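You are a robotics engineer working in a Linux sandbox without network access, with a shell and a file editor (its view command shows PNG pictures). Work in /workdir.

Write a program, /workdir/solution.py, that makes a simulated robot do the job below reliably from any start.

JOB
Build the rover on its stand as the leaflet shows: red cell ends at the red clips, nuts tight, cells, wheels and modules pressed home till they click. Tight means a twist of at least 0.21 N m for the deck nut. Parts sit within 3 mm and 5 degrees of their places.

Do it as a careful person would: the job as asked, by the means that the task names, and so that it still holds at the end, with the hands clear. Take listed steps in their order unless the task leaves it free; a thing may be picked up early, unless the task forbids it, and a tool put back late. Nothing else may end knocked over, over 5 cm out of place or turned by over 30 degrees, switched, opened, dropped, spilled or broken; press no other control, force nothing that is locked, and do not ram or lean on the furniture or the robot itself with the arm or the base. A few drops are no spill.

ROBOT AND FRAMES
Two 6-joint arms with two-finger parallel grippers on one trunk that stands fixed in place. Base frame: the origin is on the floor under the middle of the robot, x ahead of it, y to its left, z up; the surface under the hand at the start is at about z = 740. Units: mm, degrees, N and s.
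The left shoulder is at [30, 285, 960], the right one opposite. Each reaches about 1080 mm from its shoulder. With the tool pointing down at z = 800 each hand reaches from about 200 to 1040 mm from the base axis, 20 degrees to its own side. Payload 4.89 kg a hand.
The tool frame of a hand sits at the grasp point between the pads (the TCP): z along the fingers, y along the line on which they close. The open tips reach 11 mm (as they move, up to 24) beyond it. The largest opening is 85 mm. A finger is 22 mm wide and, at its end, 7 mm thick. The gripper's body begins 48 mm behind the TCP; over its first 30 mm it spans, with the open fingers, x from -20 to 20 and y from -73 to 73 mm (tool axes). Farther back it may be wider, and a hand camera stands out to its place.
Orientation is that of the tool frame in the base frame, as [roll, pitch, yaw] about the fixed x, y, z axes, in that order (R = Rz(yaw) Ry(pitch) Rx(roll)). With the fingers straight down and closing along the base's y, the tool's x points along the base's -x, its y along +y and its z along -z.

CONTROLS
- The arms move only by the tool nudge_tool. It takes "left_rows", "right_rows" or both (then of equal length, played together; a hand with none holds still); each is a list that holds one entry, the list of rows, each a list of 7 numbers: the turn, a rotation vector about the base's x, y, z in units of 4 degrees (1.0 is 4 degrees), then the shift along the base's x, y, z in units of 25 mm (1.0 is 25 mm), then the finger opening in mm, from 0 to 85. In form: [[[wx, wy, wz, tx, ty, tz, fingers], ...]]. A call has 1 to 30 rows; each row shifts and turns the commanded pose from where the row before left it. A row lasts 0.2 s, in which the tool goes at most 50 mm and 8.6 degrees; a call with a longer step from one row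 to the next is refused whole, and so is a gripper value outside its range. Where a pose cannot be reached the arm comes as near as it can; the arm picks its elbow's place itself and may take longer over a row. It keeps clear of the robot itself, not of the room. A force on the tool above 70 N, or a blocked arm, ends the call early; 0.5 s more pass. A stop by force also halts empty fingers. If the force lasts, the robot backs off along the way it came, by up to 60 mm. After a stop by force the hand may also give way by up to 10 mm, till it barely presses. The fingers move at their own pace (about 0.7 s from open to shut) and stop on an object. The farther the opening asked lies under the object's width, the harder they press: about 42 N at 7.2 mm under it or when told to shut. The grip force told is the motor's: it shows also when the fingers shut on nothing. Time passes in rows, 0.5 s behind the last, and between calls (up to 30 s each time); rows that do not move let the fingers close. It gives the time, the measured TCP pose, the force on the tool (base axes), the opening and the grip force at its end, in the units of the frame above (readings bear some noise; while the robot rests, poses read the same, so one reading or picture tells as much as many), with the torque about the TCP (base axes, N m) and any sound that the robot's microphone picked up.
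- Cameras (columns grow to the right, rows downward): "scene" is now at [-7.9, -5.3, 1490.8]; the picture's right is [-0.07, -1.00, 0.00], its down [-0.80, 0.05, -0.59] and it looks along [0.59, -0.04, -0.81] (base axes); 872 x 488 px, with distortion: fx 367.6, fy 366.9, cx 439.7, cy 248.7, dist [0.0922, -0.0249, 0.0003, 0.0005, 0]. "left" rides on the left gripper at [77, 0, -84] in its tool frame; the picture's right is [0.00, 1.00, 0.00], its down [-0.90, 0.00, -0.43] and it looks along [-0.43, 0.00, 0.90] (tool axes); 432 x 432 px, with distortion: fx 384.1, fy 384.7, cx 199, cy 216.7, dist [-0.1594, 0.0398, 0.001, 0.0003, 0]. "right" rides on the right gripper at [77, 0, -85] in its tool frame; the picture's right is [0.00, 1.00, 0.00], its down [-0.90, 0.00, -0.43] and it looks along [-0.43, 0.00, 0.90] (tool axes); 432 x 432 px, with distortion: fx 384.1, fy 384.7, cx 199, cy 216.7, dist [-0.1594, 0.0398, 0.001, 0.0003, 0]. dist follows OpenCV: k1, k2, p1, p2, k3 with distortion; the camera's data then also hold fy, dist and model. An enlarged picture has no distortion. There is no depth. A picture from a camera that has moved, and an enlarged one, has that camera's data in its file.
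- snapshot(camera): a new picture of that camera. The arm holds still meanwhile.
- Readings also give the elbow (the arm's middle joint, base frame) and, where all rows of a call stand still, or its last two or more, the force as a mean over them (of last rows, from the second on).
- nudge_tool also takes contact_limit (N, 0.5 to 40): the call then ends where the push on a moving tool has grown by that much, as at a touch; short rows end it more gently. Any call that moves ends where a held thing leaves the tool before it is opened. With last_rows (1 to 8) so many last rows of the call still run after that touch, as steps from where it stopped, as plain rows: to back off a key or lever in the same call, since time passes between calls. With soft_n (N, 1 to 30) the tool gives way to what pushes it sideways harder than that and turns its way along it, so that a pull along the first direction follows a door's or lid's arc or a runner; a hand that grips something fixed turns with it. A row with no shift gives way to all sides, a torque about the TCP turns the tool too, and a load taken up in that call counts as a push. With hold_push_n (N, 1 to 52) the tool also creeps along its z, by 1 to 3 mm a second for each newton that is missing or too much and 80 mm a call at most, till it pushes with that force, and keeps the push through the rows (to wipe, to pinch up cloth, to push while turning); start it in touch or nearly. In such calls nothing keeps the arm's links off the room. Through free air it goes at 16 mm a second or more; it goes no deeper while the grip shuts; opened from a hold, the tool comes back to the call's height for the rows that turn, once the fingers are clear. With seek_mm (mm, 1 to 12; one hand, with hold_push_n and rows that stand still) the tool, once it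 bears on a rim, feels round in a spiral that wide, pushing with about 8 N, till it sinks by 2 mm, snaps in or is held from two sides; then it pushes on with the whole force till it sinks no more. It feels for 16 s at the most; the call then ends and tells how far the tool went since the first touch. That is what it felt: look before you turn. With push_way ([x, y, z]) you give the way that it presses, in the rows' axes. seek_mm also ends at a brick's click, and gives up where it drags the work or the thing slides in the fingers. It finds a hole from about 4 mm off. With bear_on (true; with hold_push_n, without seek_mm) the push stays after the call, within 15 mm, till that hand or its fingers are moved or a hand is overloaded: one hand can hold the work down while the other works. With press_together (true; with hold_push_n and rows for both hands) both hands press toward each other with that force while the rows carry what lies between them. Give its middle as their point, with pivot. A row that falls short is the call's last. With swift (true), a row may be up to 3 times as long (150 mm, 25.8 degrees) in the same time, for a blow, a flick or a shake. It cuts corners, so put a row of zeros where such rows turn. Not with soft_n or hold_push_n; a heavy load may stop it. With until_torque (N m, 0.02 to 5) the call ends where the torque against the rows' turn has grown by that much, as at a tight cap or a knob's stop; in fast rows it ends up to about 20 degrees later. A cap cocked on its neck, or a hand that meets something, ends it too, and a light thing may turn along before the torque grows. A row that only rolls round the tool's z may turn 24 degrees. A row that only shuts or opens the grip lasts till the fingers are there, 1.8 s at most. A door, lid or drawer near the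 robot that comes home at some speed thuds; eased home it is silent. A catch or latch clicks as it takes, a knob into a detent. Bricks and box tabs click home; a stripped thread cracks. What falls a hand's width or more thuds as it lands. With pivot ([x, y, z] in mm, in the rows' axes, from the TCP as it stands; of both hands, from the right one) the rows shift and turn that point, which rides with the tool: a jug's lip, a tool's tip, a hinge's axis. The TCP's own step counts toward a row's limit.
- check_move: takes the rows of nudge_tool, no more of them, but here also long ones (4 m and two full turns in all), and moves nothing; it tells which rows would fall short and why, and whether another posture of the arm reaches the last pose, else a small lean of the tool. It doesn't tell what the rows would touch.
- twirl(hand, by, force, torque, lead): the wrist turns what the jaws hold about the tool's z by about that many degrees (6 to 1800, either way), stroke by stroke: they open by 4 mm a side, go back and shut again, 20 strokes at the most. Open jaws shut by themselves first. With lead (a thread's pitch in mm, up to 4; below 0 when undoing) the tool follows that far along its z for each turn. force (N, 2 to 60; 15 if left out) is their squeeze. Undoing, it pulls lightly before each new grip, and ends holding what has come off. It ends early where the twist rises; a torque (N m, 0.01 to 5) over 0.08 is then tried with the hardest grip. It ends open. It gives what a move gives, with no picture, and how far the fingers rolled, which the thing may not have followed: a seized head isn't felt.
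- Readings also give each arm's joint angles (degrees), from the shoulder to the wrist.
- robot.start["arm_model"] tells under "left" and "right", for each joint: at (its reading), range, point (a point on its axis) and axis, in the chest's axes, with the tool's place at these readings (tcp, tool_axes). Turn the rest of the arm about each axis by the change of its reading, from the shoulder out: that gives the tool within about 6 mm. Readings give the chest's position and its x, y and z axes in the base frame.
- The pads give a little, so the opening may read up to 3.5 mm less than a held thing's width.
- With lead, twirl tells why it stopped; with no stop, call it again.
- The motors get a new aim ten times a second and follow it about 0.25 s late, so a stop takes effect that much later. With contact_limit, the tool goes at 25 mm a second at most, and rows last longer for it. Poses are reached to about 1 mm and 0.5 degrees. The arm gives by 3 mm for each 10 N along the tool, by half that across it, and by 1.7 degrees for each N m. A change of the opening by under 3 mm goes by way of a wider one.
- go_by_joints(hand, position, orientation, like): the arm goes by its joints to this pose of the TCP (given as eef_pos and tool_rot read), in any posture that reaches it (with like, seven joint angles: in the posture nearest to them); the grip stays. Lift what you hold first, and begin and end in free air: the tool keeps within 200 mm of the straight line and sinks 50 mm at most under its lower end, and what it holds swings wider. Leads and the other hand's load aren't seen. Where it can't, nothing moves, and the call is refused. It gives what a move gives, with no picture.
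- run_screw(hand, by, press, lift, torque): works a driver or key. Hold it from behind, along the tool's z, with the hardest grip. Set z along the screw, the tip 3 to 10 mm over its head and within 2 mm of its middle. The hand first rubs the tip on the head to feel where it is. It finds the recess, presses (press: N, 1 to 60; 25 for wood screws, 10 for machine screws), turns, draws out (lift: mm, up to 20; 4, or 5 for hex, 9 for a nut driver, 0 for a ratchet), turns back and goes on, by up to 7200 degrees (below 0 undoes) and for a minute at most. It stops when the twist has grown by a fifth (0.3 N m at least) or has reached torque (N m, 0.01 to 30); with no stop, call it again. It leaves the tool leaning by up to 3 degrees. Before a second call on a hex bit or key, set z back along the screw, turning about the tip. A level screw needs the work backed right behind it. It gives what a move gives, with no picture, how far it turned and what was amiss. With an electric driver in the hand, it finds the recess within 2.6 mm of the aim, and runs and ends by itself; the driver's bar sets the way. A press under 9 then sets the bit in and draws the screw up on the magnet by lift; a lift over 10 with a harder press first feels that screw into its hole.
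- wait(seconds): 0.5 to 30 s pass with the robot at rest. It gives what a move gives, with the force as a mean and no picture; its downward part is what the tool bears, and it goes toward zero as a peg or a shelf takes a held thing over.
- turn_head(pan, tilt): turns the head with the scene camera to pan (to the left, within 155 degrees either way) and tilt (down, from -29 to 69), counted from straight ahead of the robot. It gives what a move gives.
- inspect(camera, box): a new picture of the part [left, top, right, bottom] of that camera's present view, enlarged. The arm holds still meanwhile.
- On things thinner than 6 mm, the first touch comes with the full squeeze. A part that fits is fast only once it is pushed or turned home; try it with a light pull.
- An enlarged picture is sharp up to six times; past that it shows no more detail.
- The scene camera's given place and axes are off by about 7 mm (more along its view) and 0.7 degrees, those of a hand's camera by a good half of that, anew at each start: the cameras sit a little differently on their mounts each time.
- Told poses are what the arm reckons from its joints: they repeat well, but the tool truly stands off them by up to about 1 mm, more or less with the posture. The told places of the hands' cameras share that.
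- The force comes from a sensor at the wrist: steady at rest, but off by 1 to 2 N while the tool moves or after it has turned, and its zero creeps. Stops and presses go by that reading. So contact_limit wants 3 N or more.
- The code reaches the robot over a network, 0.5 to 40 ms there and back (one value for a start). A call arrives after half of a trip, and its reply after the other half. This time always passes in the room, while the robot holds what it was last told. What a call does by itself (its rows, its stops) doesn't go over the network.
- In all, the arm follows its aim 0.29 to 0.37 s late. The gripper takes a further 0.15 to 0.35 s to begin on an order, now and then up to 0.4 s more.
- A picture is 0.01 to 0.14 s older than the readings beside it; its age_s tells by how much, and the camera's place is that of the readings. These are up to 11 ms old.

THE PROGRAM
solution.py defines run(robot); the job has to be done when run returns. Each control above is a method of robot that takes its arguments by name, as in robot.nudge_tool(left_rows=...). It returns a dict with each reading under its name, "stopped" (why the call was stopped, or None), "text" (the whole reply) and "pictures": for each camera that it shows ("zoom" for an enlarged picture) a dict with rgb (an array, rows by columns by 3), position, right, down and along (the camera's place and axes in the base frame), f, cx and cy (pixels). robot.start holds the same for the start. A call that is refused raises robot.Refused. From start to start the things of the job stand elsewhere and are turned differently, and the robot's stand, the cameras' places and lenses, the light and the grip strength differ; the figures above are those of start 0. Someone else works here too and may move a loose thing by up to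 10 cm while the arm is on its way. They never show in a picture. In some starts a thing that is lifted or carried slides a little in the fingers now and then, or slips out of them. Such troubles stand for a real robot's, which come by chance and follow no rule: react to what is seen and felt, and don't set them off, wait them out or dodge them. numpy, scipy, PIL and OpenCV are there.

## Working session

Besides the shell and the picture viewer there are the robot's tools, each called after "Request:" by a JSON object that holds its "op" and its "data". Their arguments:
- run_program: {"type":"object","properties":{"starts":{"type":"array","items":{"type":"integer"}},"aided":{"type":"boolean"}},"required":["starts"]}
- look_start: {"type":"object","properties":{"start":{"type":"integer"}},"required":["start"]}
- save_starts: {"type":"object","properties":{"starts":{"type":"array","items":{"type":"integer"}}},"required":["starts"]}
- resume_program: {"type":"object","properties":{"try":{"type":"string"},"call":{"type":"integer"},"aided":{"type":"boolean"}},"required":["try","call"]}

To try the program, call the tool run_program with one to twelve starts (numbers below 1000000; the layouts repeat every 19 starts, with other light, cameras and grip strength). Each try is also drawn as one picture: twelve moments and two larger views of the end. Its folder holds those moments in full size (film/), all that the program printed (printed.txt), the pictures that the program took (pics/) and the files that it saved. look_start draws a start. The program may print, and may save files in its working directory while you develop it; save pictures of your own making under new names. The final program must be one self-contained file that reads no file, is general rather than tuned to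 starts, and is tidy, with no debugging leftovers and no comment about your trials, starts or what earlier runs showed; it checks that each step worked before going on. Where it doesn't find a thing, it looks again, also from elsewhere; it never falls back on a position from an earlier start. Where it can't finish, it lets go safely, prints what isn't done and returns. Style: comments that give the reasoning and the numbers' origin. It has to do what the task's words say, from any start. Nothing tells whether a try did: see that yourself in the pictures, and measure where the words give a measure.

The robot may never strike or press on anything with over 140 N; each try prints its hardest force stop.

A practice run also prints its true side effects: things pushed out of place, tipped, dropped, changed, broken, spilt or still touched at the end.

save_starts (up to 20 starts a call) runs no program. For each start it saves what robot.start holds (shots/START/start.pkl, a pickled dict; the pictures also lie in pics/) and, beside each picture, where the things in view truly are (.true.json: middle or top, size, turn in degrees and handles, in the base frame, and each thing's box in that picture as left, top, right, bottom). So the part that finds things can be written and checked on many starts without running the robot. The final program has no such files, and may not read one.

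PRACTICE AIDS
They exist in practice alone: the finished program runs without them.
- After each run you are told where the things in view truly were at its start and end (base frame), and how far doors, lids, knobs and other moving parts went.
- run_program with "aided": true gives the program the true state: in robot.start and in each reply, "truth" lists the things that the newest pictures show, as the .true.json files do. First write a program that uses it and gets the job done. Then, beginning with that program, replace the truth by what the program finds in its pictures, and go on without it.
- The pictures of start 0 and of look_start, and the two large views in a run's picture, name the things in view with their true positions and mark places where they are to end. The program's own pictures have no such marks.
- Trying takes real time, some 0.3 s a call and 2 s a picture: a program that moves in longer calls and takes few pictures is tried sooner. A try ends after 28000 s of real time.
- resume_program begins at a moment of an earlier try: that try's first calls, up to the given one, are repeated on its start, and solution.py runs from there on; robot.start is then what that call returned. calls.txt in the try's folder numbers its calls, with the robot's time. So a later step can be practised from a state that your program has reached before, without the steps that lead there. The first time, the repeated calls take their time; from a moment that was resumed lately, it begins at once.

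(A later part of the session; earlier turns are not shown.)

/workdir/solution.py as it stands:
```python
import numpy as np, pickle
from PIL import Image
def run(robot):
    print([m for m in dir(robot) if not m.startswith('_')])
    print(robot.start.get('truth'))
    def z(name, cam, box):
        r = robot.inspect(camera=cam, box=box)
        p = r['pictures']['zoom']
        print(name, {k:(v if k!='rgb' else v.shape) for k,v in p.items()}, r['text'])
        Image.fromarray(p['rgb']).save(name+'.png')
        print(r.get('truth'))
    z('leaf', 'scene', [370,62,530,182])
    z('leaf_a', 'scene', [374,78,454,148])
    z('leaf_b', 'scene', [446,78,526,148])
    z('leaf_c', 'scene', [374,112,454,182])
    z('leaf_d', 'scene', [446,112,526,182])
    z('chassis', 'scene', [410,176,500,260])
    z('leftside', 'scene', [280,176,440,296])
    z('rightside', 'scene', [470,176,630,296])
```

View /workdir/tmp/m0.png

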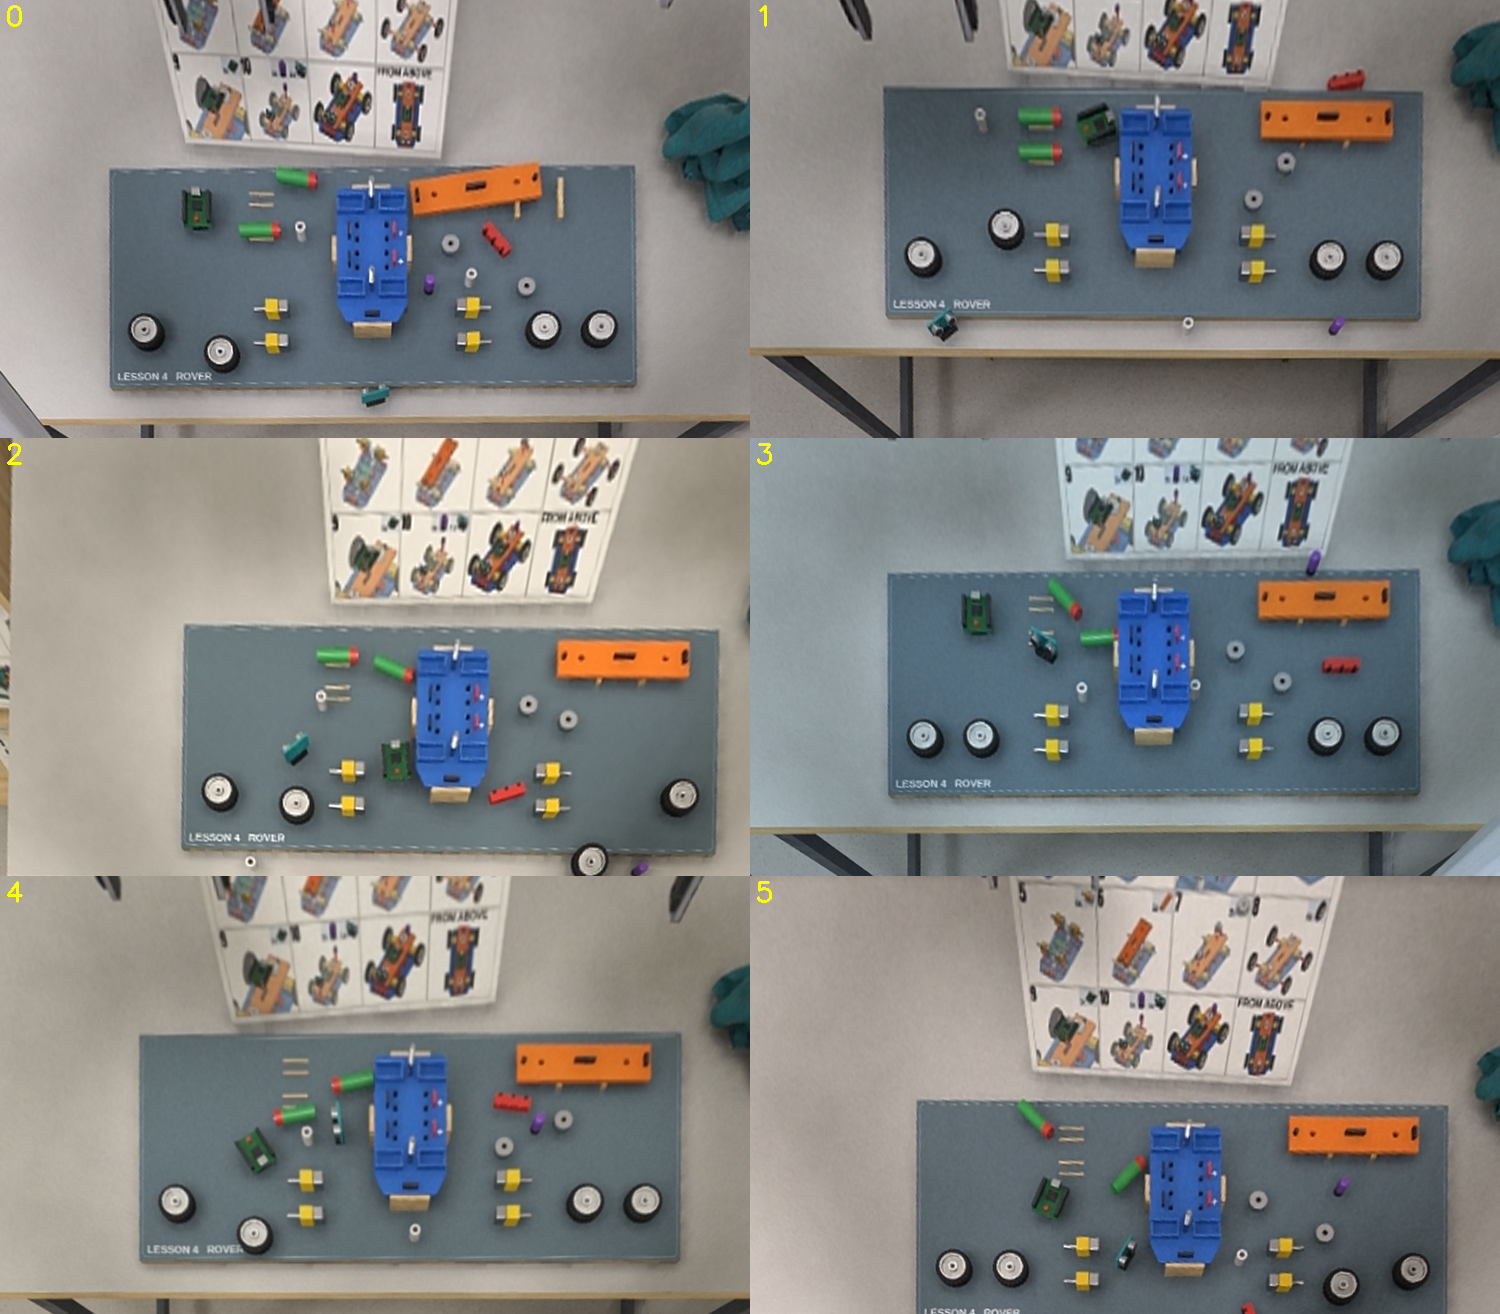

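View /workdir/tmp/m1.png

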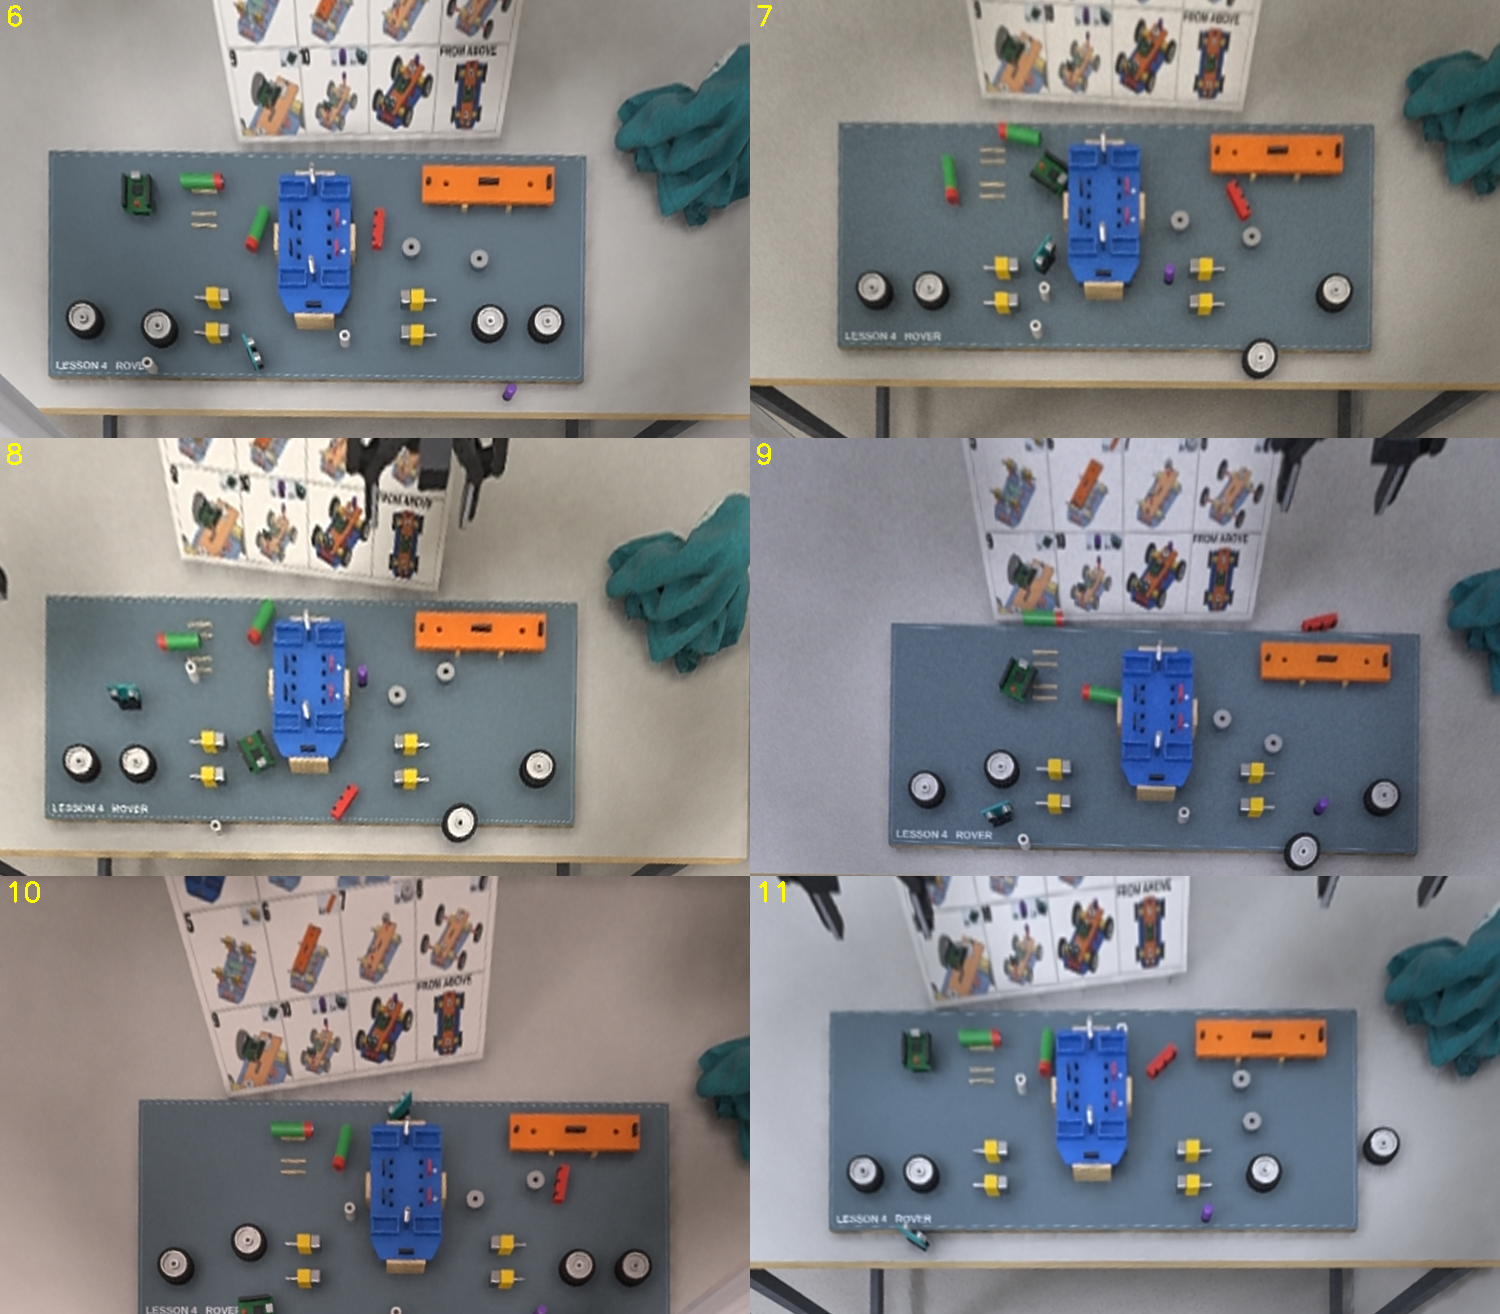

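View /workdir/tmp/m2.png

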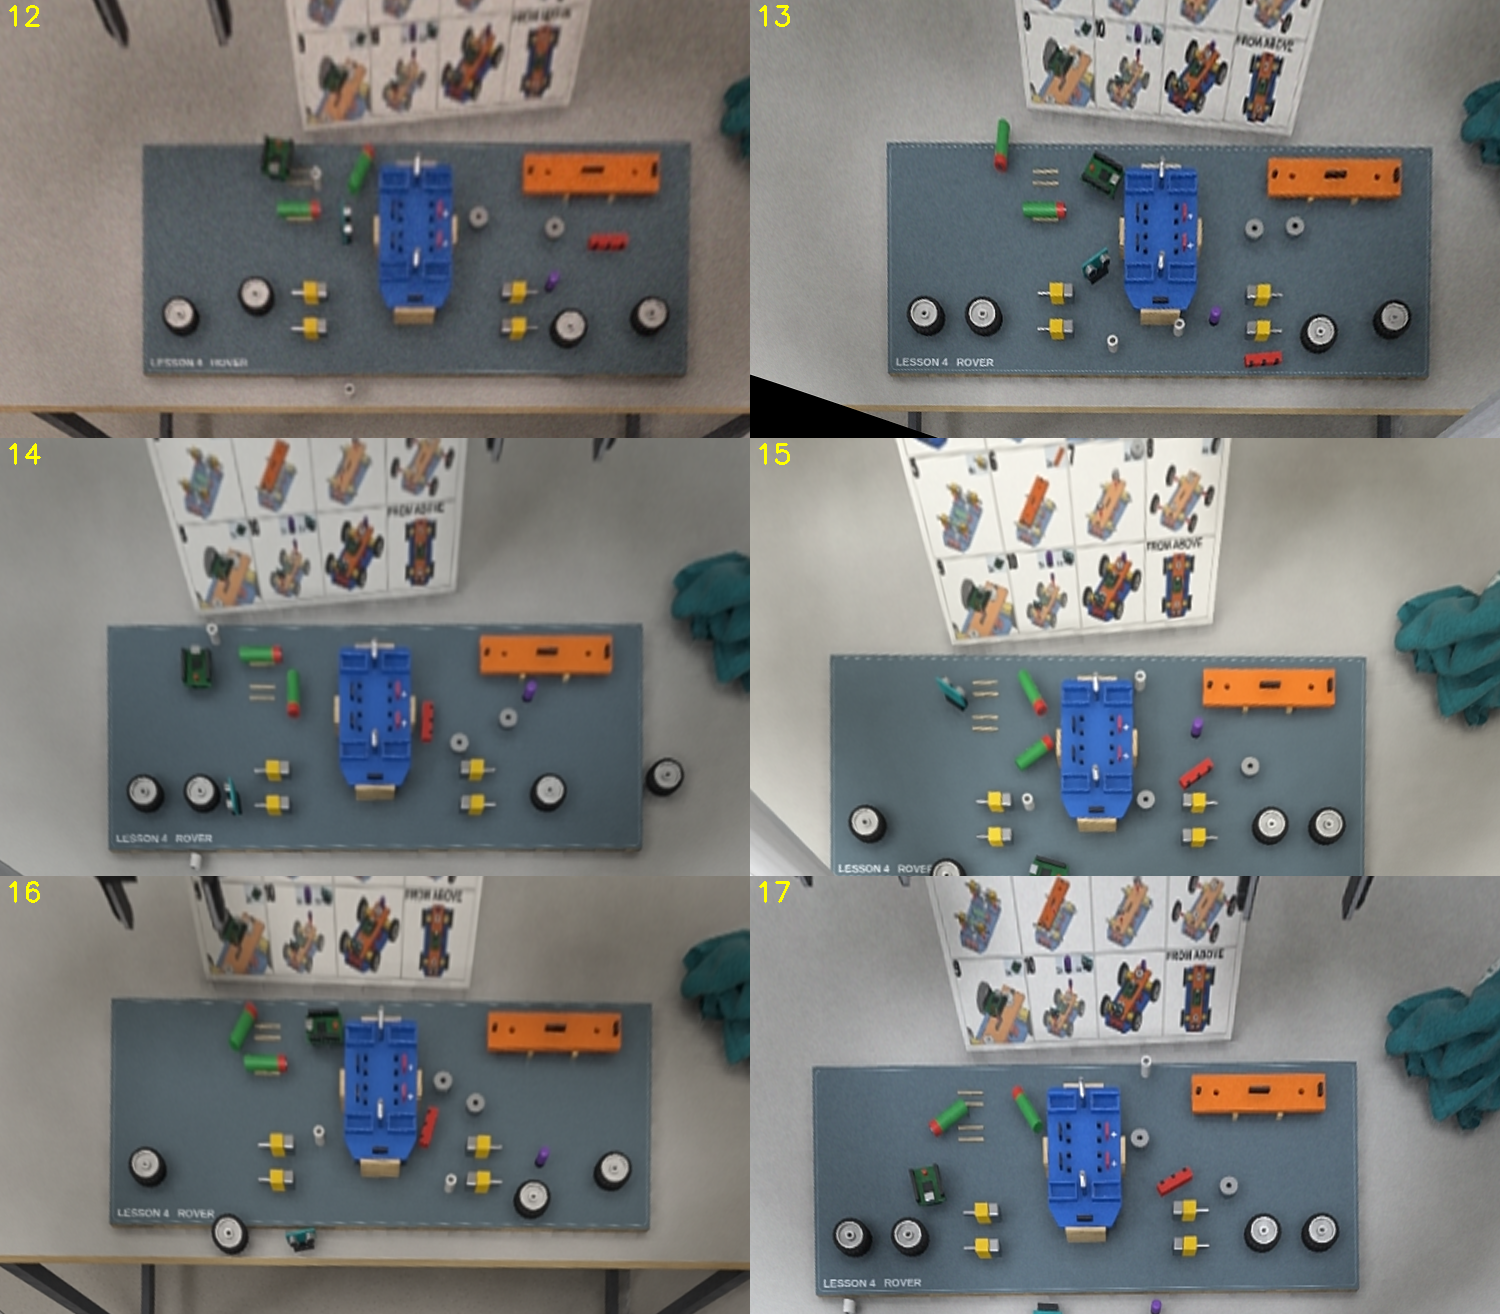

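```bash
cd /workdir && python3 - <<'EOF'
import json
for s in range(19):
    t=json.load(open(f'shots/{s}/pics/000_scene.true.json'))['things']
    m=[x for x in t if x['name']=='gear motor']
    cx=sum(x['centre'][0] for x in m)/4+117.5; cy=sum(x['centre'][1] for x in m)/4
    out=[]
    for x in t:
        if x['name']=='gear motor':
            if x['tilt']!=90 or x['yaw'] not in (89,91): out.append(f"motor{x['yaw']}")
            continue
        c=x['centre']
        out.append(f"{x['name'].split()[1][:5]}({c[0]-cx:.0f},{c[1]-cy:.0f},{c[2]:.0f}{',t%d'%x['tilt'] if x['tilt'] else ''})")
    print(s,f'[{cx:.0f},{cy:.0f}]',' '.join(out))
EOF
```

```text
0 [595,0] space(-42,-158,760) space(35,114,760) deck(103,-166,762,t3) wheel(-161,242,758) wheel(-125,-276,758) wheel(-125,364,758) wheel(-125,-366,758) cell(123,120,759) nut(11,-126,757) cell(39,180,759,t6) nut(-58,-248,757) board(70,280,760)
1 [695,-50] space(-225,-54,750) space(86,270,760) deck(90,-270,765) wheel(-80,234,758) wheel(-125,-276,758) wheel(-125,364,758) wheel(-125,-366,758) cell(94,180,759,t6) nut(-35,-156,757) cell(39,180,759,t6) nut(23,-206,757) board(76,90,760)
2 [545,-100] motor90.0 motor90.0 motor90.0 motor90.0 space(21,204,760) space(-235,314,750) deck(90,-270,765) wheel(-144,242,758) wheel(-227,-226,754,t13) wheel(-125,364,758) wheel(-125,-366,758) cell(94,180,759,t6) nut(16,-122,757) cell(73,90,759) nut(-7,-186,757) board(-75,84,760)
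3 [645,-50] space(-54,113,760) space(-51,-65,760) deck(90,-270,765) wheel(-125,275,758) wheel(-125,-275,758) wheel(-125,365,758) wheel(-125,-365,758) cell(95,140,759,t11) nut(10,-130,757) cell(34,83,759,t11) nut(-41,-204,757) board(70,280,760)
4 [595,-50] motor90.0 motor90.0 motor90.0 motor90.0 space(-172,-9,760) space(-21,159,760) deck(90,-270,765) wheel(-175,242,758) wheel(-125,-275,758) wheel(-125,365,758) wheel(-125,-365,758) cell(65,89,759,t11) nut(-40,-147,757) cell(14,180,759,t34) nut(1,-239,757) board(-46,240,760)
5 [495,-100] motor90.0 motor90.0 motor90.0 motor90.0 space(-241,-46,750) space(-106,-92,760) deck(90,-270,765) wheel(-125,274,758) wheel(-150,-254,758) wheel(-125,364,758) wheel(-125,-366,758) cell(112,234,759) nut(-16,-118,757) cell(25,88,759) nut(-67,-224,757) board(-17,210,760)
6 [595,100] motor90.0 motor90.0 motor90.0 motor90.0 space(-152,-47,760) space(-197,261,760) deck(90,-270,765) wheel(-137,247,758) wheel(-125,-275,758) wheel(-125,365,758) wheel(-125,-365,758) cell(94,180,759,t6) nut(-10,-150,757) cell(19,93,759) nut(-27,-257,757) board(70,280,760)
7 [645,50] space(-186,106,760) space(-127,93,760) deck(90,-270,765) wheel(-125,275,758) wheel(-227,-249,754,t13) wheel(-125,365,758) wheel(-125,-365,758) cell(121,135,759) nut(-16,-119,757) cell(49,245,759) nut(-41,-232,757) board(55,84,760)
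8 [595,100] motor90.0 motor90.0 motor90.0 motor90.0 space(21,188,760) space(-222,150,750) deck(90,-270,765) wheel(-125,275,758) wheel(-213,-241,757,t21) wheel(-125,365,758) wheel(-125,-365,758) cell(102,80,759) nut(-14,-138,757) cell(70,210,759) nut(24,-215,757) board(-107,86,760)
9 [545,-50] motor90.0 motor90.0 motor90.0 motor90.0 space(-207,208,760) space(-160,-44,760) deck(90,-270,765) wheel(-90,246,758) wheel(-214,-236,757,t20) wheel(-125,366,758) wheel(-125,-364,758) cell(158,184,753,t56) nut(-6,-104,757) cell(32,88,759,t11) nut(-44,-186,757) board(49,220,760)
10 [495,-50] motor90.0 motor90.0 motor90.0 motor90.0 space(-202,15,760) space(-38,88,760) deck(90,-270,765) wheel(-87,249,758) wheel(-125,-275,758) wheel(-125,365,758) wheel(-125,-365,758) cell(94,180,759,t6) nut(-19,-111,757) cell(64,100,759) nut(12,-207,757) board(-199,236,760)
11 [645,50] space(99,-48,760) space(18,113,760) deck(90,-270,765) wheel(-125,275,758) wheel(-125,-275,758) wheel(-125,365,758) wheel(-74,-469,748) cell(94,180,759,t6) nut(23,-238,757) cell(69,74,759) nut(-45,-255,757) board(70,280,760)
12 [595,-50] space(-238,100,750) space(85,152,760) deck(90,-270,765) wheel(-94,246,758) wheel(-144,-240,758) wheel(-125,364,758) wheel(-125,-366,758) cell(99,84,759) nut(23,-98,757) cell(39,180,759,t6) nut(7,-216,757) board(114,212,760)
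13 [595,-50] space(-167,73,760) space(-141,-30,760) deck(90,-270,765) wheel(-125,275,758) wheel(-148,-250,758) wheel(-125,365,758) wheel(-125,-365,758) cell(136,246,759,t1) nut(10,-146,757) cell(39,180,759,t6) nut(14,-209,757) board(89,90,760)
14 [545,0] space(-229,289,747,t90) space(125,254,760) deck(90,-270,765) wheel(-125,275,758) wheel(-125,-275,758) wheel(-125,365,758) wheel(-95,-466,748) cell(94,180,759,t6) nut(-49,-133,757) cell(31,129,759) nut(-10,-210,757) board(70,280,760)
15 [495,50] space(101,-67,760) space(-90,109,760) deck(90,-270,765) wheel(-208,237,758) wheel(-125,-275,758) wheel(-125,365,758) wheel(-125,-365,758) cell(82,103,759) nut(-87,-77,757) cell(-12,100,759) nut(-34,-241,757) board(-206,77,760)
16 [645,0] space(-148,-110,760) space(-75,94,760) deck(90,-270,765) wheel(-227,236,754,t13) wheel(-170,-240,758) wheel(-125,364,758) wheel(-125,-366,758) cell(95,216,759) nut(10,-98,757) cell(39,180,759,t6) nut(-24,-148,757) board(91,88,760)
17 [545,50] motor90.0 motor90.0 motor90.0 motor90.0 space(134,-96,760) space(-229,378,747,t90) deck(90,-270,765) wheel(-125,276,758) wheel(-125,-274,758) wheel(-125,366,758) wheel(-125,-364,758) cell(71,90,759,t11) nut(21,-84,757) cell(59,214,759,t56) nut(-54,-222,757) board(-48,244,760)
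18 [645,-50] space(-233,260,750) space(-56,147,760) deck(90,-270,765) wheel(-125,275,758) wheel(-125,-275,758) wheel(-125,365,758) wheel(-78,-468,748) cell(65,76,759) nut(17,-127,757) cell(39,180,759,t6) nut(-40,-201,757) board(104,258,760)
```

```bash
cd /workdir && mkdir -p dev && cat > dev/x_lib.py <<'EOF'
import numpy as np, pickle, time
from scipy.spatial.transform import Rotation as Rot
HOME = np.diag([-1., 1., -1.])
def rz(a): return Rot.from_euler('z', a, degrees=True).as_matrix()
def ry(a): return Rot.from_euler('y', a, degrees=True).as_matrix()
def rx(a): return Rot.from_euler('x', a, degrees=True).as_matrix()
def down(yaw=0, tilt=0): return rz(yaw) @ HOME @ ry(tilt)
class X:
    def __init__(s, robot):
        s.r = robot; s.last = dict(robot.start); s.grip = {h: min(85., robot.start[h+'_width']) for h in ('left','right')}; s.shots = {}
    def upd(s, r):
        s.last.update({k: v for k, v in r.items() if k != 'pictures'}); return r
    def pose(s, h):
        return np.array(s.last[h+'_eef_pos']), Rot.from_euler('xyz', s.last[h+'_tool_rot'], degrees=True).as_matrix()
    def move(s, h, p=None, R=None, grip=None, step=40, astep=8, hold=1, **kw):
        p0, R0 = s.pose(h)
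        p = p0 if p is None else np.array(p, float); R = R0 if R is None else R
        if grip is not None: s.grip[h] = grip
        w = Rot.from_matrix(R @ R0.T).as_rotvec(degrees=True); d = p - p0
        n = max(1, int(np.ceil(max(np.linalg.norm(d)/step, np.linalg.norm(w)/astep))))
        rows = [[*(w/n/4), *(d/n/25), s.grip[h]]]*n + [[0]*6+[s.grip[h]]]*hold
        for i in range(0, len(rows), 30):
            t=time.time()
            r = s.upd(s.r.nudge_tool(**{h+'_rows': [[list(map(float, x)) for x in rows[i:i+30]]]}, **kw))
            if r['stopped']: break
        return r
    def shot(s, name, cam, box=None):
        r = s.r.inspect(camera=cam, box=box) if box else s.r.snapshot(camera=cam)
        p = dict(r['pictures']['zoom' if box else cam])
        if cam != 'scene': p['tool'] = s.pose(cam); p['width'] = s.last[cam+'_width']
        p['cam'] = cam
        s.shots[name] = p
        return p
    def save(s): pickle.dump(s.shots, open('shots.pkl', 'wb'))
    def look(s, h, target, dist, yaw, tilt=0, **kw):
        R = down(yaw, tilt)
        cam = np.array([77, 0, -84.]); al = np.array([-.43, 0, .903])
        return s.move(h, np.array(target) - R @ (cam + al*dist), R, **kw)
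EOF
cat > dev/e1.py <<'EOF'
def run(robot):
    x = X(robot)
    C = np.array([695,-50,790.])
    t=time.time()
    x.move('right', [520,-450,1050])
    r = x.look('left', C, 300, 0)
    print(r['text'], r.keys(), list(r['pictures']), time.time()-t)
    x.shot('full', 'left')
    for i,(yaw,tilt,d) in enumerate([(0,0,270),(0,25,270),(-60,0,270),(-90,-15,270),(-120,0,270),(60,0,270),(90,0,270),(0,-20,270)]):
        r = x.look('left', C, d, yaw, tilt)
        print(yaw,tilt,r['left_eef_pos'], r['left_tool_rot'], r['left_joint angles'], r['stopped'], r['time_s'])
        p = x.shot(f'ch{i}', 'left', [40,40,360,360])
        print(p['rgb'].shape, p['f'], p['cx'], p['cy'])
    x.move('left', [560,0,1000], down(0))
    for g in (85,60,40,20,0):
        r = x.move('left', grip=g, hold=4)
        print(g, r['left_width'], r['left_gripper_force'])
        x.shot(f'g{g}', 'left', [0,0,432,432])
    x.shot('sc','scene',[300,0,600,250])
    x.save()
EOF
cat dev/x_lib.py dev/e1.py > solution.py
```

```text
(no output)
```

Request:
{"op": "run_program", "data": {"starts": [1]}}

```text
start 1: the program ran to its end; ended at 34 s after 31 calls; force stops 0; side effects: none; picture: runs/004_start1/film.png
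truly, at the start (base frame, mm): gear motor middle [550.0, 113.0, 760.0], turned 89.0 degrees; gear motor middle [550.0, -212.0, 760.0], turned 91.0 degrees; gear motor middle [605.0, 113.0, 760.0], turned 89.0 degrees; gear motor middle [605.0, -212.0, 760.0], turned 91.0 degrees; deck spacer middle [470.0, -103.0, 750.0], turned -52.0 degrees; deck spacer middle [781.0, 221.0, 760.0], turned 11.0 degrees; top deck middle [785.0, -320.0, 765.0], turned 0.0 degrees; rover wheel middle [615.0, 184.0, 758.0], turned 1.0 degrees; rover wheel middle [570.0, -325.0, 758.0], turned -90.0 degrees; rover wheel middle [570.0, 315.0, 758.0], turned -90.0 degrees; rover wheel middle [570.0, -415.0, 758.0], turned -90.0 degrees; battery cell middle [789.0, 130.0, 759.0], turned -90.0 degrees; deck nut middle [660.0, -205.0, 757.0], turned -76.0 degrees; battery cell middle [734.0, 130.0, 759.0], turned -90.0 degrees; deck nut middle [718.0, -256.0, 757.0], turned 134.0 degrees; controller board middle [771.0, 41.0, 760.0], turned -157.0 degrees
truly, at the end (base frame, mm): gear motor middle [550.0, 113.0, 760.0], turned 89.0 degrees; gear motor middle [550.0, -212.0, 760.0], turned 91.0 degrees; gear motor middle [605.0, 113.0, 760.0], turned 89.0 degrees; gear motor middle [605.0, -212.0, 760.0], turned 91.0 degrees; deck spacer middle [470.0, -103.0, 750.0], turned -52.0 degrees; deck spacer middle [781.0, 221.0, 760.0], turned 11.0 degrees; top deck middle [785.0, -320.0, 765.0], turned 0.0 degrees; rover wheel middle [615.0, 184.0, 758.0], turned 1.0 degrees; rover wheel middle [570.0, -325.0, 758.0], turned -90.0 degrees; rover wheel middle [570.0, 315.0, 758.0], turned -90.0 degrees; rover wheel middle [570.0, -415.0, 758.0], turned -90.0 degrees; battery cell middle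 [789.0, 130.0, 759.0], turned -90.0 degrees; deck nut middle [660.0, -205.0, 757.0], turned -76.0 degrees; battery cell middle [734.0, 130.0, 759.0], turned -90.0 degrees; deck nut middle [718.0, -256.0, 757.0], turned 134.0 degrees; controller board middle [771.0, 41.0, 760.0], turned -157.0 degrees
time_s: 4.1
left_eef_pos: [642.9, -50.6, 976.4]
left_tool_rot: [-180.0, 0.0, -180.0]
left_contact_force: [-0.3, 0.0, 0.0]
left_wrist_torque: [0.0, -0.04, 0.01]
left_width: 85.1
left_gripper_force: 0.1
left_joint angles: [28.6, 36.7, 0.0, 65.5, 102.1, 90.0, 28.6]
left_elbow: [278.8, 292.0, 1300.9]
right_eef_pos: [520.1, -450.2, 1049.8]
right_tool_rot: [180.0, -0.1, -180.0]
right_contact_force: [-0.1, 0.8, 0.6]
right_wrist_torque: [-0.1, 0.0, -0.01]
right_width: 85.1
right_gripper_force: 0.0
right_joint angles: [-20.6, -5.3, 0.0, 108.8, 103.4, 90.0, -20.6]
right_elbow: [25.8, -399.9, 1383.0]
left joints allow a turn about the tool's z of: [200.0, -140.0]
chest position: [-0.0, -0.0, 959.8]
chest axes: [[1.0, -0.0001, 0.0], [0.0001, 1.0, 0.0], [0.0, 0.0, 1.0]]
head pan, tilt: [-0.2, 51.4] dict_keys(['stopped', 'text', 'time_s', 'left_eef_pos', 'left_tool_rot', 'left_contact_force', 'left_wrist_torque', 'left_width', 'left_gripper_force', 'left_joint angles', 'left_elbow', 'right_eef_pos', 'right_tool_rot', 'right_contact_force', 'right_wrist_torque', 'right_width', 'right_gripper_force', 'right_joint angles', 'right_elbow', "left joints allow a turn about the tool's z of", 'chest position', 'chest axes', 'head pan, tilt', 'pictures']) [] 2.476783037185669
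0 0 [655.7, -49.2, 950.1] [-180.0, 0.0, -180.0] [28.0, 38.9, 0.0, 65.6, 104.5, 90.0, 28.1] None 5.2
(432, 432, 3) 485.6 214.6 240.0
0 25 [717.6, -49.7, 950.2] [-179.9, -21.5, 179.9] [23.4, 70.3, 0.0, 4.1, 54.5, 81.5, 21.9] None 6.7
(432, 432, 3) 485.6 214.6 240.0
-60 0 [674.6, -16.0, 951.2] [-179.8, -0.1, 120.0] [25.1, 38.3, 0.0, 66.5, 104.6, 89.9, -34.9] None 9.1
(432, 432, 3) 485.6 214.6 240.0
-90 -15 [695.6, 28.8, 933.7] [-180.0, 15.1, 90.1] [16.5, 34.6, 0.0, 78.0, 116.9, 75.5, -72.9] None 10.9
(432, 432, 3) 485.6 214.6 240.0
-120 0 [714.4, -16.7, 949.8] [-179.8, -0.2, 60.0] [24.0, 43.3, 0.0, 58.0, 101.2, 90.2, -96.1] None 12.8
(432, 432, 3) 485.6 214.6 240.0
60 0 [674.7, -82.7, 949.8] [179.5, 0.2, -119.9] [29.6, 44.7, 0.0, 55.5, 99.7, 90.2, 89.7] None 18.2
(432, 432, 3) 485.6 214.6 240.0
90 0 [696.0, -89.2, 949.7] [180.0, 0.1, -90.3] [29.3, 47.9, 0.0, 49.9, 97.8, 90.1, 119.0] None 19.8
(432, 432, 3) 485.6 214.6 240.0
0 -20 [603.4, -49.9, 927.2] [-179.7, 20.0, -179.6] [33.8, 30.0, 0.0, 91.1, 138.1, 100.8, 32.5] None 23.0
(432, 432, 3) 485.6 214.6 240.0
85 85.1 0.0
60 60.5 0.1
40 40.3 0.0
20 20.3 0.0
0 0.0 26.5
```

```bash
cd /workdir && cat > dev/view.py <<'EOF'
import sys, pickle, numpy as np, cv2
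from PIL import Image
def sheet(ims, out, cols=3, scale=1.0, labels=None):
    ims=[cv2.resize(i,None,fx=scale,fy=scale,interpolation=cv2.INTER_CUBIC if scale>1 else cv2.INTER_AREA) for i in ims]
    H=max(i.shape[0] for i in ims); W=max(i.shape[1] for i in ims)
    rows=-(-len(ims)//cols)
    S=np.zeros((rows*H,cols*W,3),np.uint8)
    for k,i in enumerate(ims):
        i=i.copy()
        if labels: cv2.putText(i,str(labels[k]),(4,16),0,0.55,(255,255,0),1,cv2.LINE_AA)
        S[k//cols*H:k//cols*H+i.shape[0],k%cols*W:k%cols*W+i.shape[1]]=i
    Image.fromarray(S).save(out)
if __name__=='__main__':
    d=pickle.load(open(sys.argv[1]+'/shots.pkl','rb'))
    cols=int(sys.argv[2]); sc=float(sys.argv[3]); names=sys.argv[4:] or list(d)
    sheet([d[n]['rgb'] for n in names],'tmp/v.png',cols,sc,names)
EOF
python3 dev/view.py runs/004_start1 3 1.15 ch0 ch1 ch2 ch3 ch5 ch7 g85 g40 g0
```

```text
(no output)
```

View /workdir/tmp/v.png

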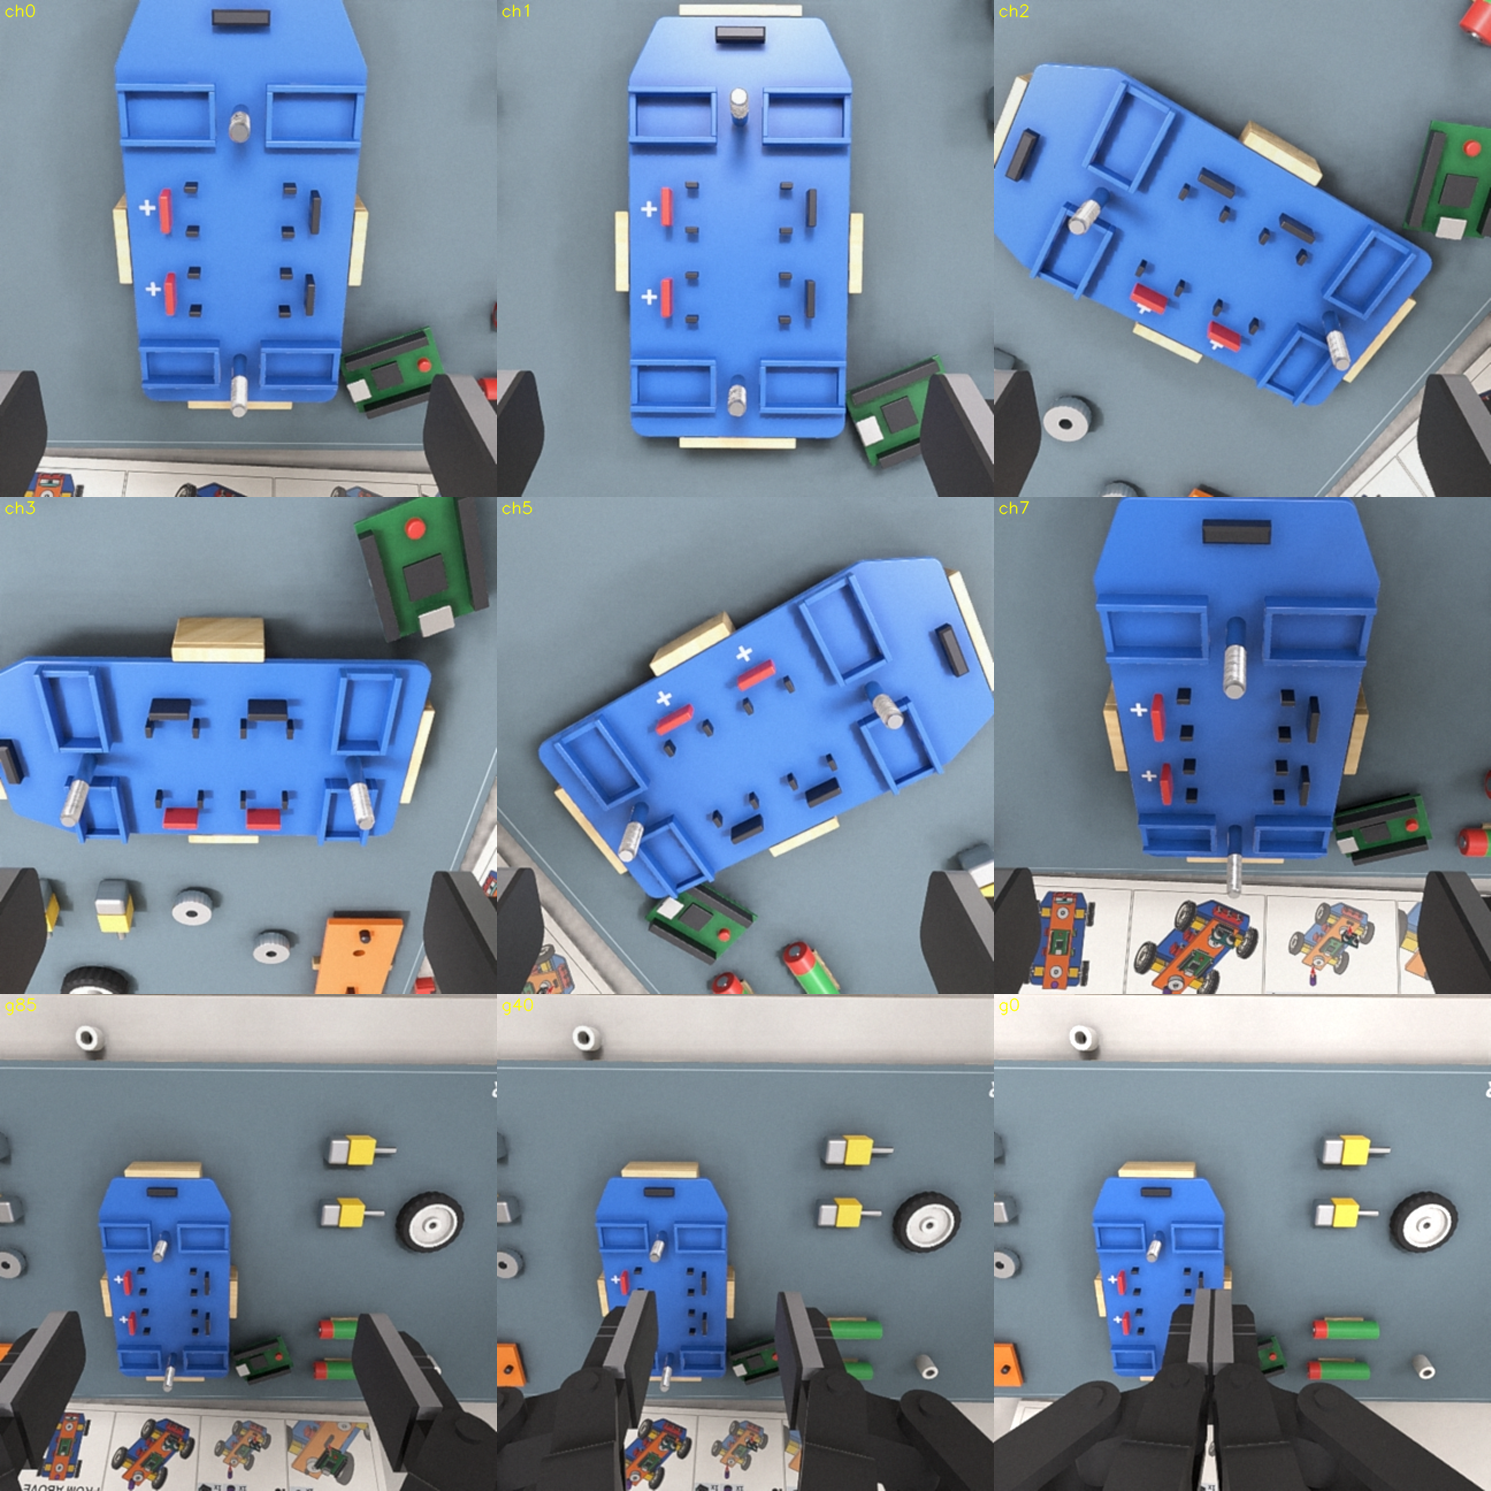

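```bash
cd /workdir && cat > dev/kin0.py <<'EOF'
import sys; sys.path.insert(0,'dev')
from x_lib import *
class Kin:
    def __init__(s, m, chest=np.array([0,0,960.])):
        k=[0,1,3,4,5,6]
        s.at=np.array(m['at'])[k]; s.rng=np.array(m['range'])[k]; s.pt=np.array(m['point'])[k]+chest
        s.ax=np.array(m['axis'])[k]; s.ax/=np.linalg.norm(s.ax,axis=1)[:,None]
        s.tcp=np.array(m['tcp'])+chest; s.R=np.array(m['tool_axes']).T
    def fk(s,q):
        R=np.eye(3); t=np.zeros(3); pts=[]; axs=[]
        for i in range(6):
            pts.append(R@s.pt[i]+t); axs.append(R@s.ax[i])
            Q=Rot.from_rotvec(s.ax[i]*np.radians(q[i]-s.at[i])).as_matrix()
            t=t+R@(s.pt[i]-Q@s.pt[i]); R=R@Q
        return R@s.tcp+t, R@s.R, np.array(pts), np.array(axs)
    def ik(s,p,R,q):
        q=np.array(q,float)
        for it in range(60):
            p1,R1,pts,axs=s.fk(q)
            e=np.r_[p-p1,300*Rot.from_matrix(R@R1.T).as_rotvec()]
            if np.linalg.norm(e)<.05: break
            J=np.vstack([np.cross(axs,p1-pts).T,300*axs.T])
            dq=np.degrees(J.T@np.linalg.solve(J@J.T+25*np.eye(6),e))
            q=np.clip(q+dq*min(1,15/abs(dq).max()),s.rng[:,0],s.rng[:,1])
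        return q,np.linalg.norm(e)
if __name__=='__main__':
    d=pickle.load(open('shots/1/start.pkl','rb'))
    np.set_printoptions(precision=1,suppress=True,linewidth=160)
    for h in ('left','right'):
        K=Kin(d['arm_model'][h]); sg=1 if h=='left' else -1
        if h=='left': print(K.fk([23.4,70.3,4.1,54.5,81.5,21.9])[:3])
        print(h,'reach at z=770 down; elbow angle')
        for X_ in (250,350,450,550,650,750,850):
            row=[]
            for Y in (500,400,300,200,100,0,-100,-200,-300):
                q,e=K.ik(np.array([X_,sg*Y,800.]),down(0),K.at); row.append(f'{q[2]:5.0f}' if e<1 else '    -')
            print(X_,*row)
        for P in ([430,-100*sg+100*sg,800],[760,-50*sg+100*sg,800],[530,200*sg,800]):
          for t in (45,70,90):
            q=K.at
            for f in np.linspace(0,1,8):
                R=rx(-sg*t*f)@down(90*sg*f); q,e=K.ik(np.array(P,float),R,q)
            print(P,t,q,round(e,1),R[:,2],R[:,0],K.fk(q)[2][3:,2])
EOF
python3 dev/kin0.py
```

```text
(array([717.7, -49.6, 949.4]), array([[-0.9, -0. , -0.4],
       [ 0. ,  1. , -0. ],
       [ 0.4, -0. , -0.9]]), array([[  60. ,  420. ,  960. ],
       [   5.2,  293.3,  960. ],
       [ 424.4,  254.7, 1103.2],
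       [ 770.9,  104.8, 1208.6],
       [ 720.4,  -11.8, 1208.6],
       [ 769.9,  -49.3, 1081.5]]))
left reach at z=770 down; elbow angle
250     -     -     -   155   143   129   114    97    77
350   154   155   152   144   134   121   107    90    70
450   139   140   138   131   122   111    97    80    59
550   124   125   122   117   109    98    84    66    41
650   107   108   106   101    93    82    67    47     -
750    88    89    87    82    74    62    44     -     -
850    65    66    64    58    48    30     -     -     -
[430, 0, 800] 45 [ 16.4  31.7 132.7 180.2  47.3 112.7] 0.0 [ 0.  -0.7 -0.7] [-0.  -0.7  0.7] [944.  944.  900.5]
[430, 0, 800] 70 [  8.8  49.6 133.5 205.7  21.8 114.2] 0.0 [ 0.  -0.9 -0.3] [-0.  -0.3  0.9] [844.3 844.3 848.6]
[430, 0, 800] 90 [  6.6  71.9 110.4 272.3   6.6 175. ] 25.7 [ 0. -1. -0.] [-0. -0.  1.] [700.1 700.1 800.1]
[760, 50, 800] 45 [  5.3  50.7  82.3 138.2  45.2  97.4] 0.0 [ 0.  -0.7 -0.7] [-0.  -0.7  0.7] [962.1 962.1 900.5]
[760, 50, 800] 70 [  0.7  57.7  84.1 143.7  20.   92.1] 0.0 [ 0.  -0.9 -0.3] [-0.  -0.3  0.9] [879.5 879.5 848.6]
[760, 50, 800] 90 [-0.5 64.9 62.9 40.2  0.5  2.4] 0.1 [ 0. -1. -0.] [-0. -0.  1.] [900.  900.  800.1]
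[530, 200, 800] 45 [-10.5  25.8 128.5 144.   46.   75.3] 0.0 [ 0.  -0.7 -0.7] [-0.  -0.7  0.7] [989.2 989.2 900.5]
[530, 200, 800] 70 [-17.5  33.7 125.8 120.   26.3  47.4] 0.0 [ 0.  -0.9 -0.3] [-0.  -0.3  0.9] [946.5 946.5 848.6]
[530, 200, 800] 90 [-19.2  44.8 112.5  67.3  19.2   0. ] 0.0 [ 0. -1. -0.] [-0. -0.  1.] [900. 900. 800.]
right reach at z=770 down; elbow angle
250     -     -     -   155   143   129   114    97    77
350   154   155   152   144   134   121   107    90    70
450   139   140   138   131   122   111    97    80    59
550   124   125   122   117   109    98    84    66    41
650   107   108   106   101    93    82    67    47     -
750    88    89    87    82    74    62    44     -     -
850    65    66    64    58    48    30     -     -     -
[430, 0, 800] 45 [ 16.4  31.7 132.7 180.2  47.3 112.6] 0.0 [ 0.   0.7 -0.7] [-0.   0.7  0.7] [943.9 943.9 900.4]
[430, 0, 800] 70 [  8.8  49.6 133.5 205.7  21.8 114.2] 0.0 [ 0.   0.9 -0.3] [-0.   0.3  0.9] [844.2 844.2 848.5]
[430, 0, 800] 90 [  6.6  72.  110.4 272.3   6.6 175. ] 25.6 [ 0.  1. -0.] [-0.  0.  1.] [700. 700. 800.]
[760, -50, 800] 45 [  5.2  50.7  82.3 138.2  45.2  97.4] 0.0 [ 0.   0.7 -0.7] [-0.   0.7  0.7] [962.1 962.1 900.4]
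[760, -50, 800] 70 [  0.7  57.7  84.1 143.7  20.   92. ] 0.0 [ 0.   0.9 -0.3] [-0.   0.3  0.9] [879.5 879.5 848.5]
[760, -50, 800] 90 [-0.5 65.  62.6 39.6  0.5  1.9] 0.1 [ 0.  1. -0.] [-0.  0.  1.] [900. 900. 800.]
[530, -200, 800] 45 [-10.5  25.8 128.6 144.   46.   75.3] 0.0 [ 0.   0.7 -0.7] [-0.   0.7  0.7] [989.2 989.2 900.4]
[530, -200, 800] 70 [-17.5  33.7 125.8 119.9  26.3  47.4] 0.0 [ 0.   0.9 -0.3] [-0.   0.3  0.9] [946.5 946.4 848.5]
[530, -200, 800] 90 [-19.2  44.8 112.5  67.3  19.2  -0. ] 0.0 [ 0.  1. -0.] [-0.  0.  1.] [900. 900. 800.]
```

```bash
cd /workdir && cat > dev/e2.py <<'EOF'
def run(robot):
    x = X(robot)
    def views(h, name, P, size, lst, d=190):
        for i,(yaw,tilt) in enumerate(lst):
            p,R = x.pose(h)
            if i==0: x.move(h, [p[0],p[1],max(p[2],930)])
            r = x.look(h, P, d, yaw, tilt)
            if r['stopped']: print(name, i, r['stopped'])
            c = robot.start['pictures'][h]; w = size*c['f']/d/2
            x.shot(f'{name}{i}', h, [int(c['cx']-w),int(c['cy']-w),int(c['cx']+w),int(c['cy']+w)])
    V = [(0,20),(0,-25),(-70,-25),(-140,-20),(70,-20),(130,-10)]
    Vr = [(-a,b) for a,b in V]
    x.move('right', [480,-400,1050])
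    views('left','sonar',[587,398,760],80,V)
    views('left','cell',[665,310,760],90,V[:3])
    views('left','spacer',[616,288,760],40,V[:2])
    views('left','wheel',[470,465,760],80,V[:3])
    views('left','motor',[450,262,760],80,V[:3]+V[4:5])
    views('left','board',[488,186,760],90,[(0,20),(0,-25),(-70,-25),(-140,-10),(70,10)])
    views('left','chL',[595,100,790],260,[(0,20),(0,0),(-60,0),(-120,0),(60,0),(120,0)],d=290)
    x.move('left', [520,420,1000], down(0))
    x.shot('hand','scene',[0,0,872,488])
    views('right','line',[418,48,755],80,[(0,20),(0,-25),(70,-25),(140,0),(-70,-20),(-130,0)])
    views('right','beacon',[616,21,760],50,[(0,20),(90,-25),(45,-20)])
    views('right','nut',[619,-115,757],45,Vr[:2])
    views('right','deck',[685,-170,765],240,[(0,20),(0,-20),(70,-10),(-70,-10)],d=240)
    views('right','deckA',[685,-85,767],60,[(0,20),(0,-25),(70,-20)])
    views('right','deckB',[685,-170,767],60,[(0,20),(0,-25),(70,-20)])
    views('right','deckC',[685,-255,767],60,[(0,20),(0,-25),(70,-20)])
    views('right','chR',[595,100,790],260,[(0,15),(0,0),(60,0),(120,0),(-60,0),(-120,0)],d=290)
    views('right','chF',[520,100,790],125,[(0,20),(0,-25),(70,-25),(-70,0)],d=200)
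    views('right','chM',[595,100,790],125,[(0,15),(0,-20),(90,-25)],d=210)
    x.move('right', [480,-300,1000], down(90))
    x.save()
EOF
cat dev/x_lib.py dev/e2.py > solution.py
```

```text
(no output)
```

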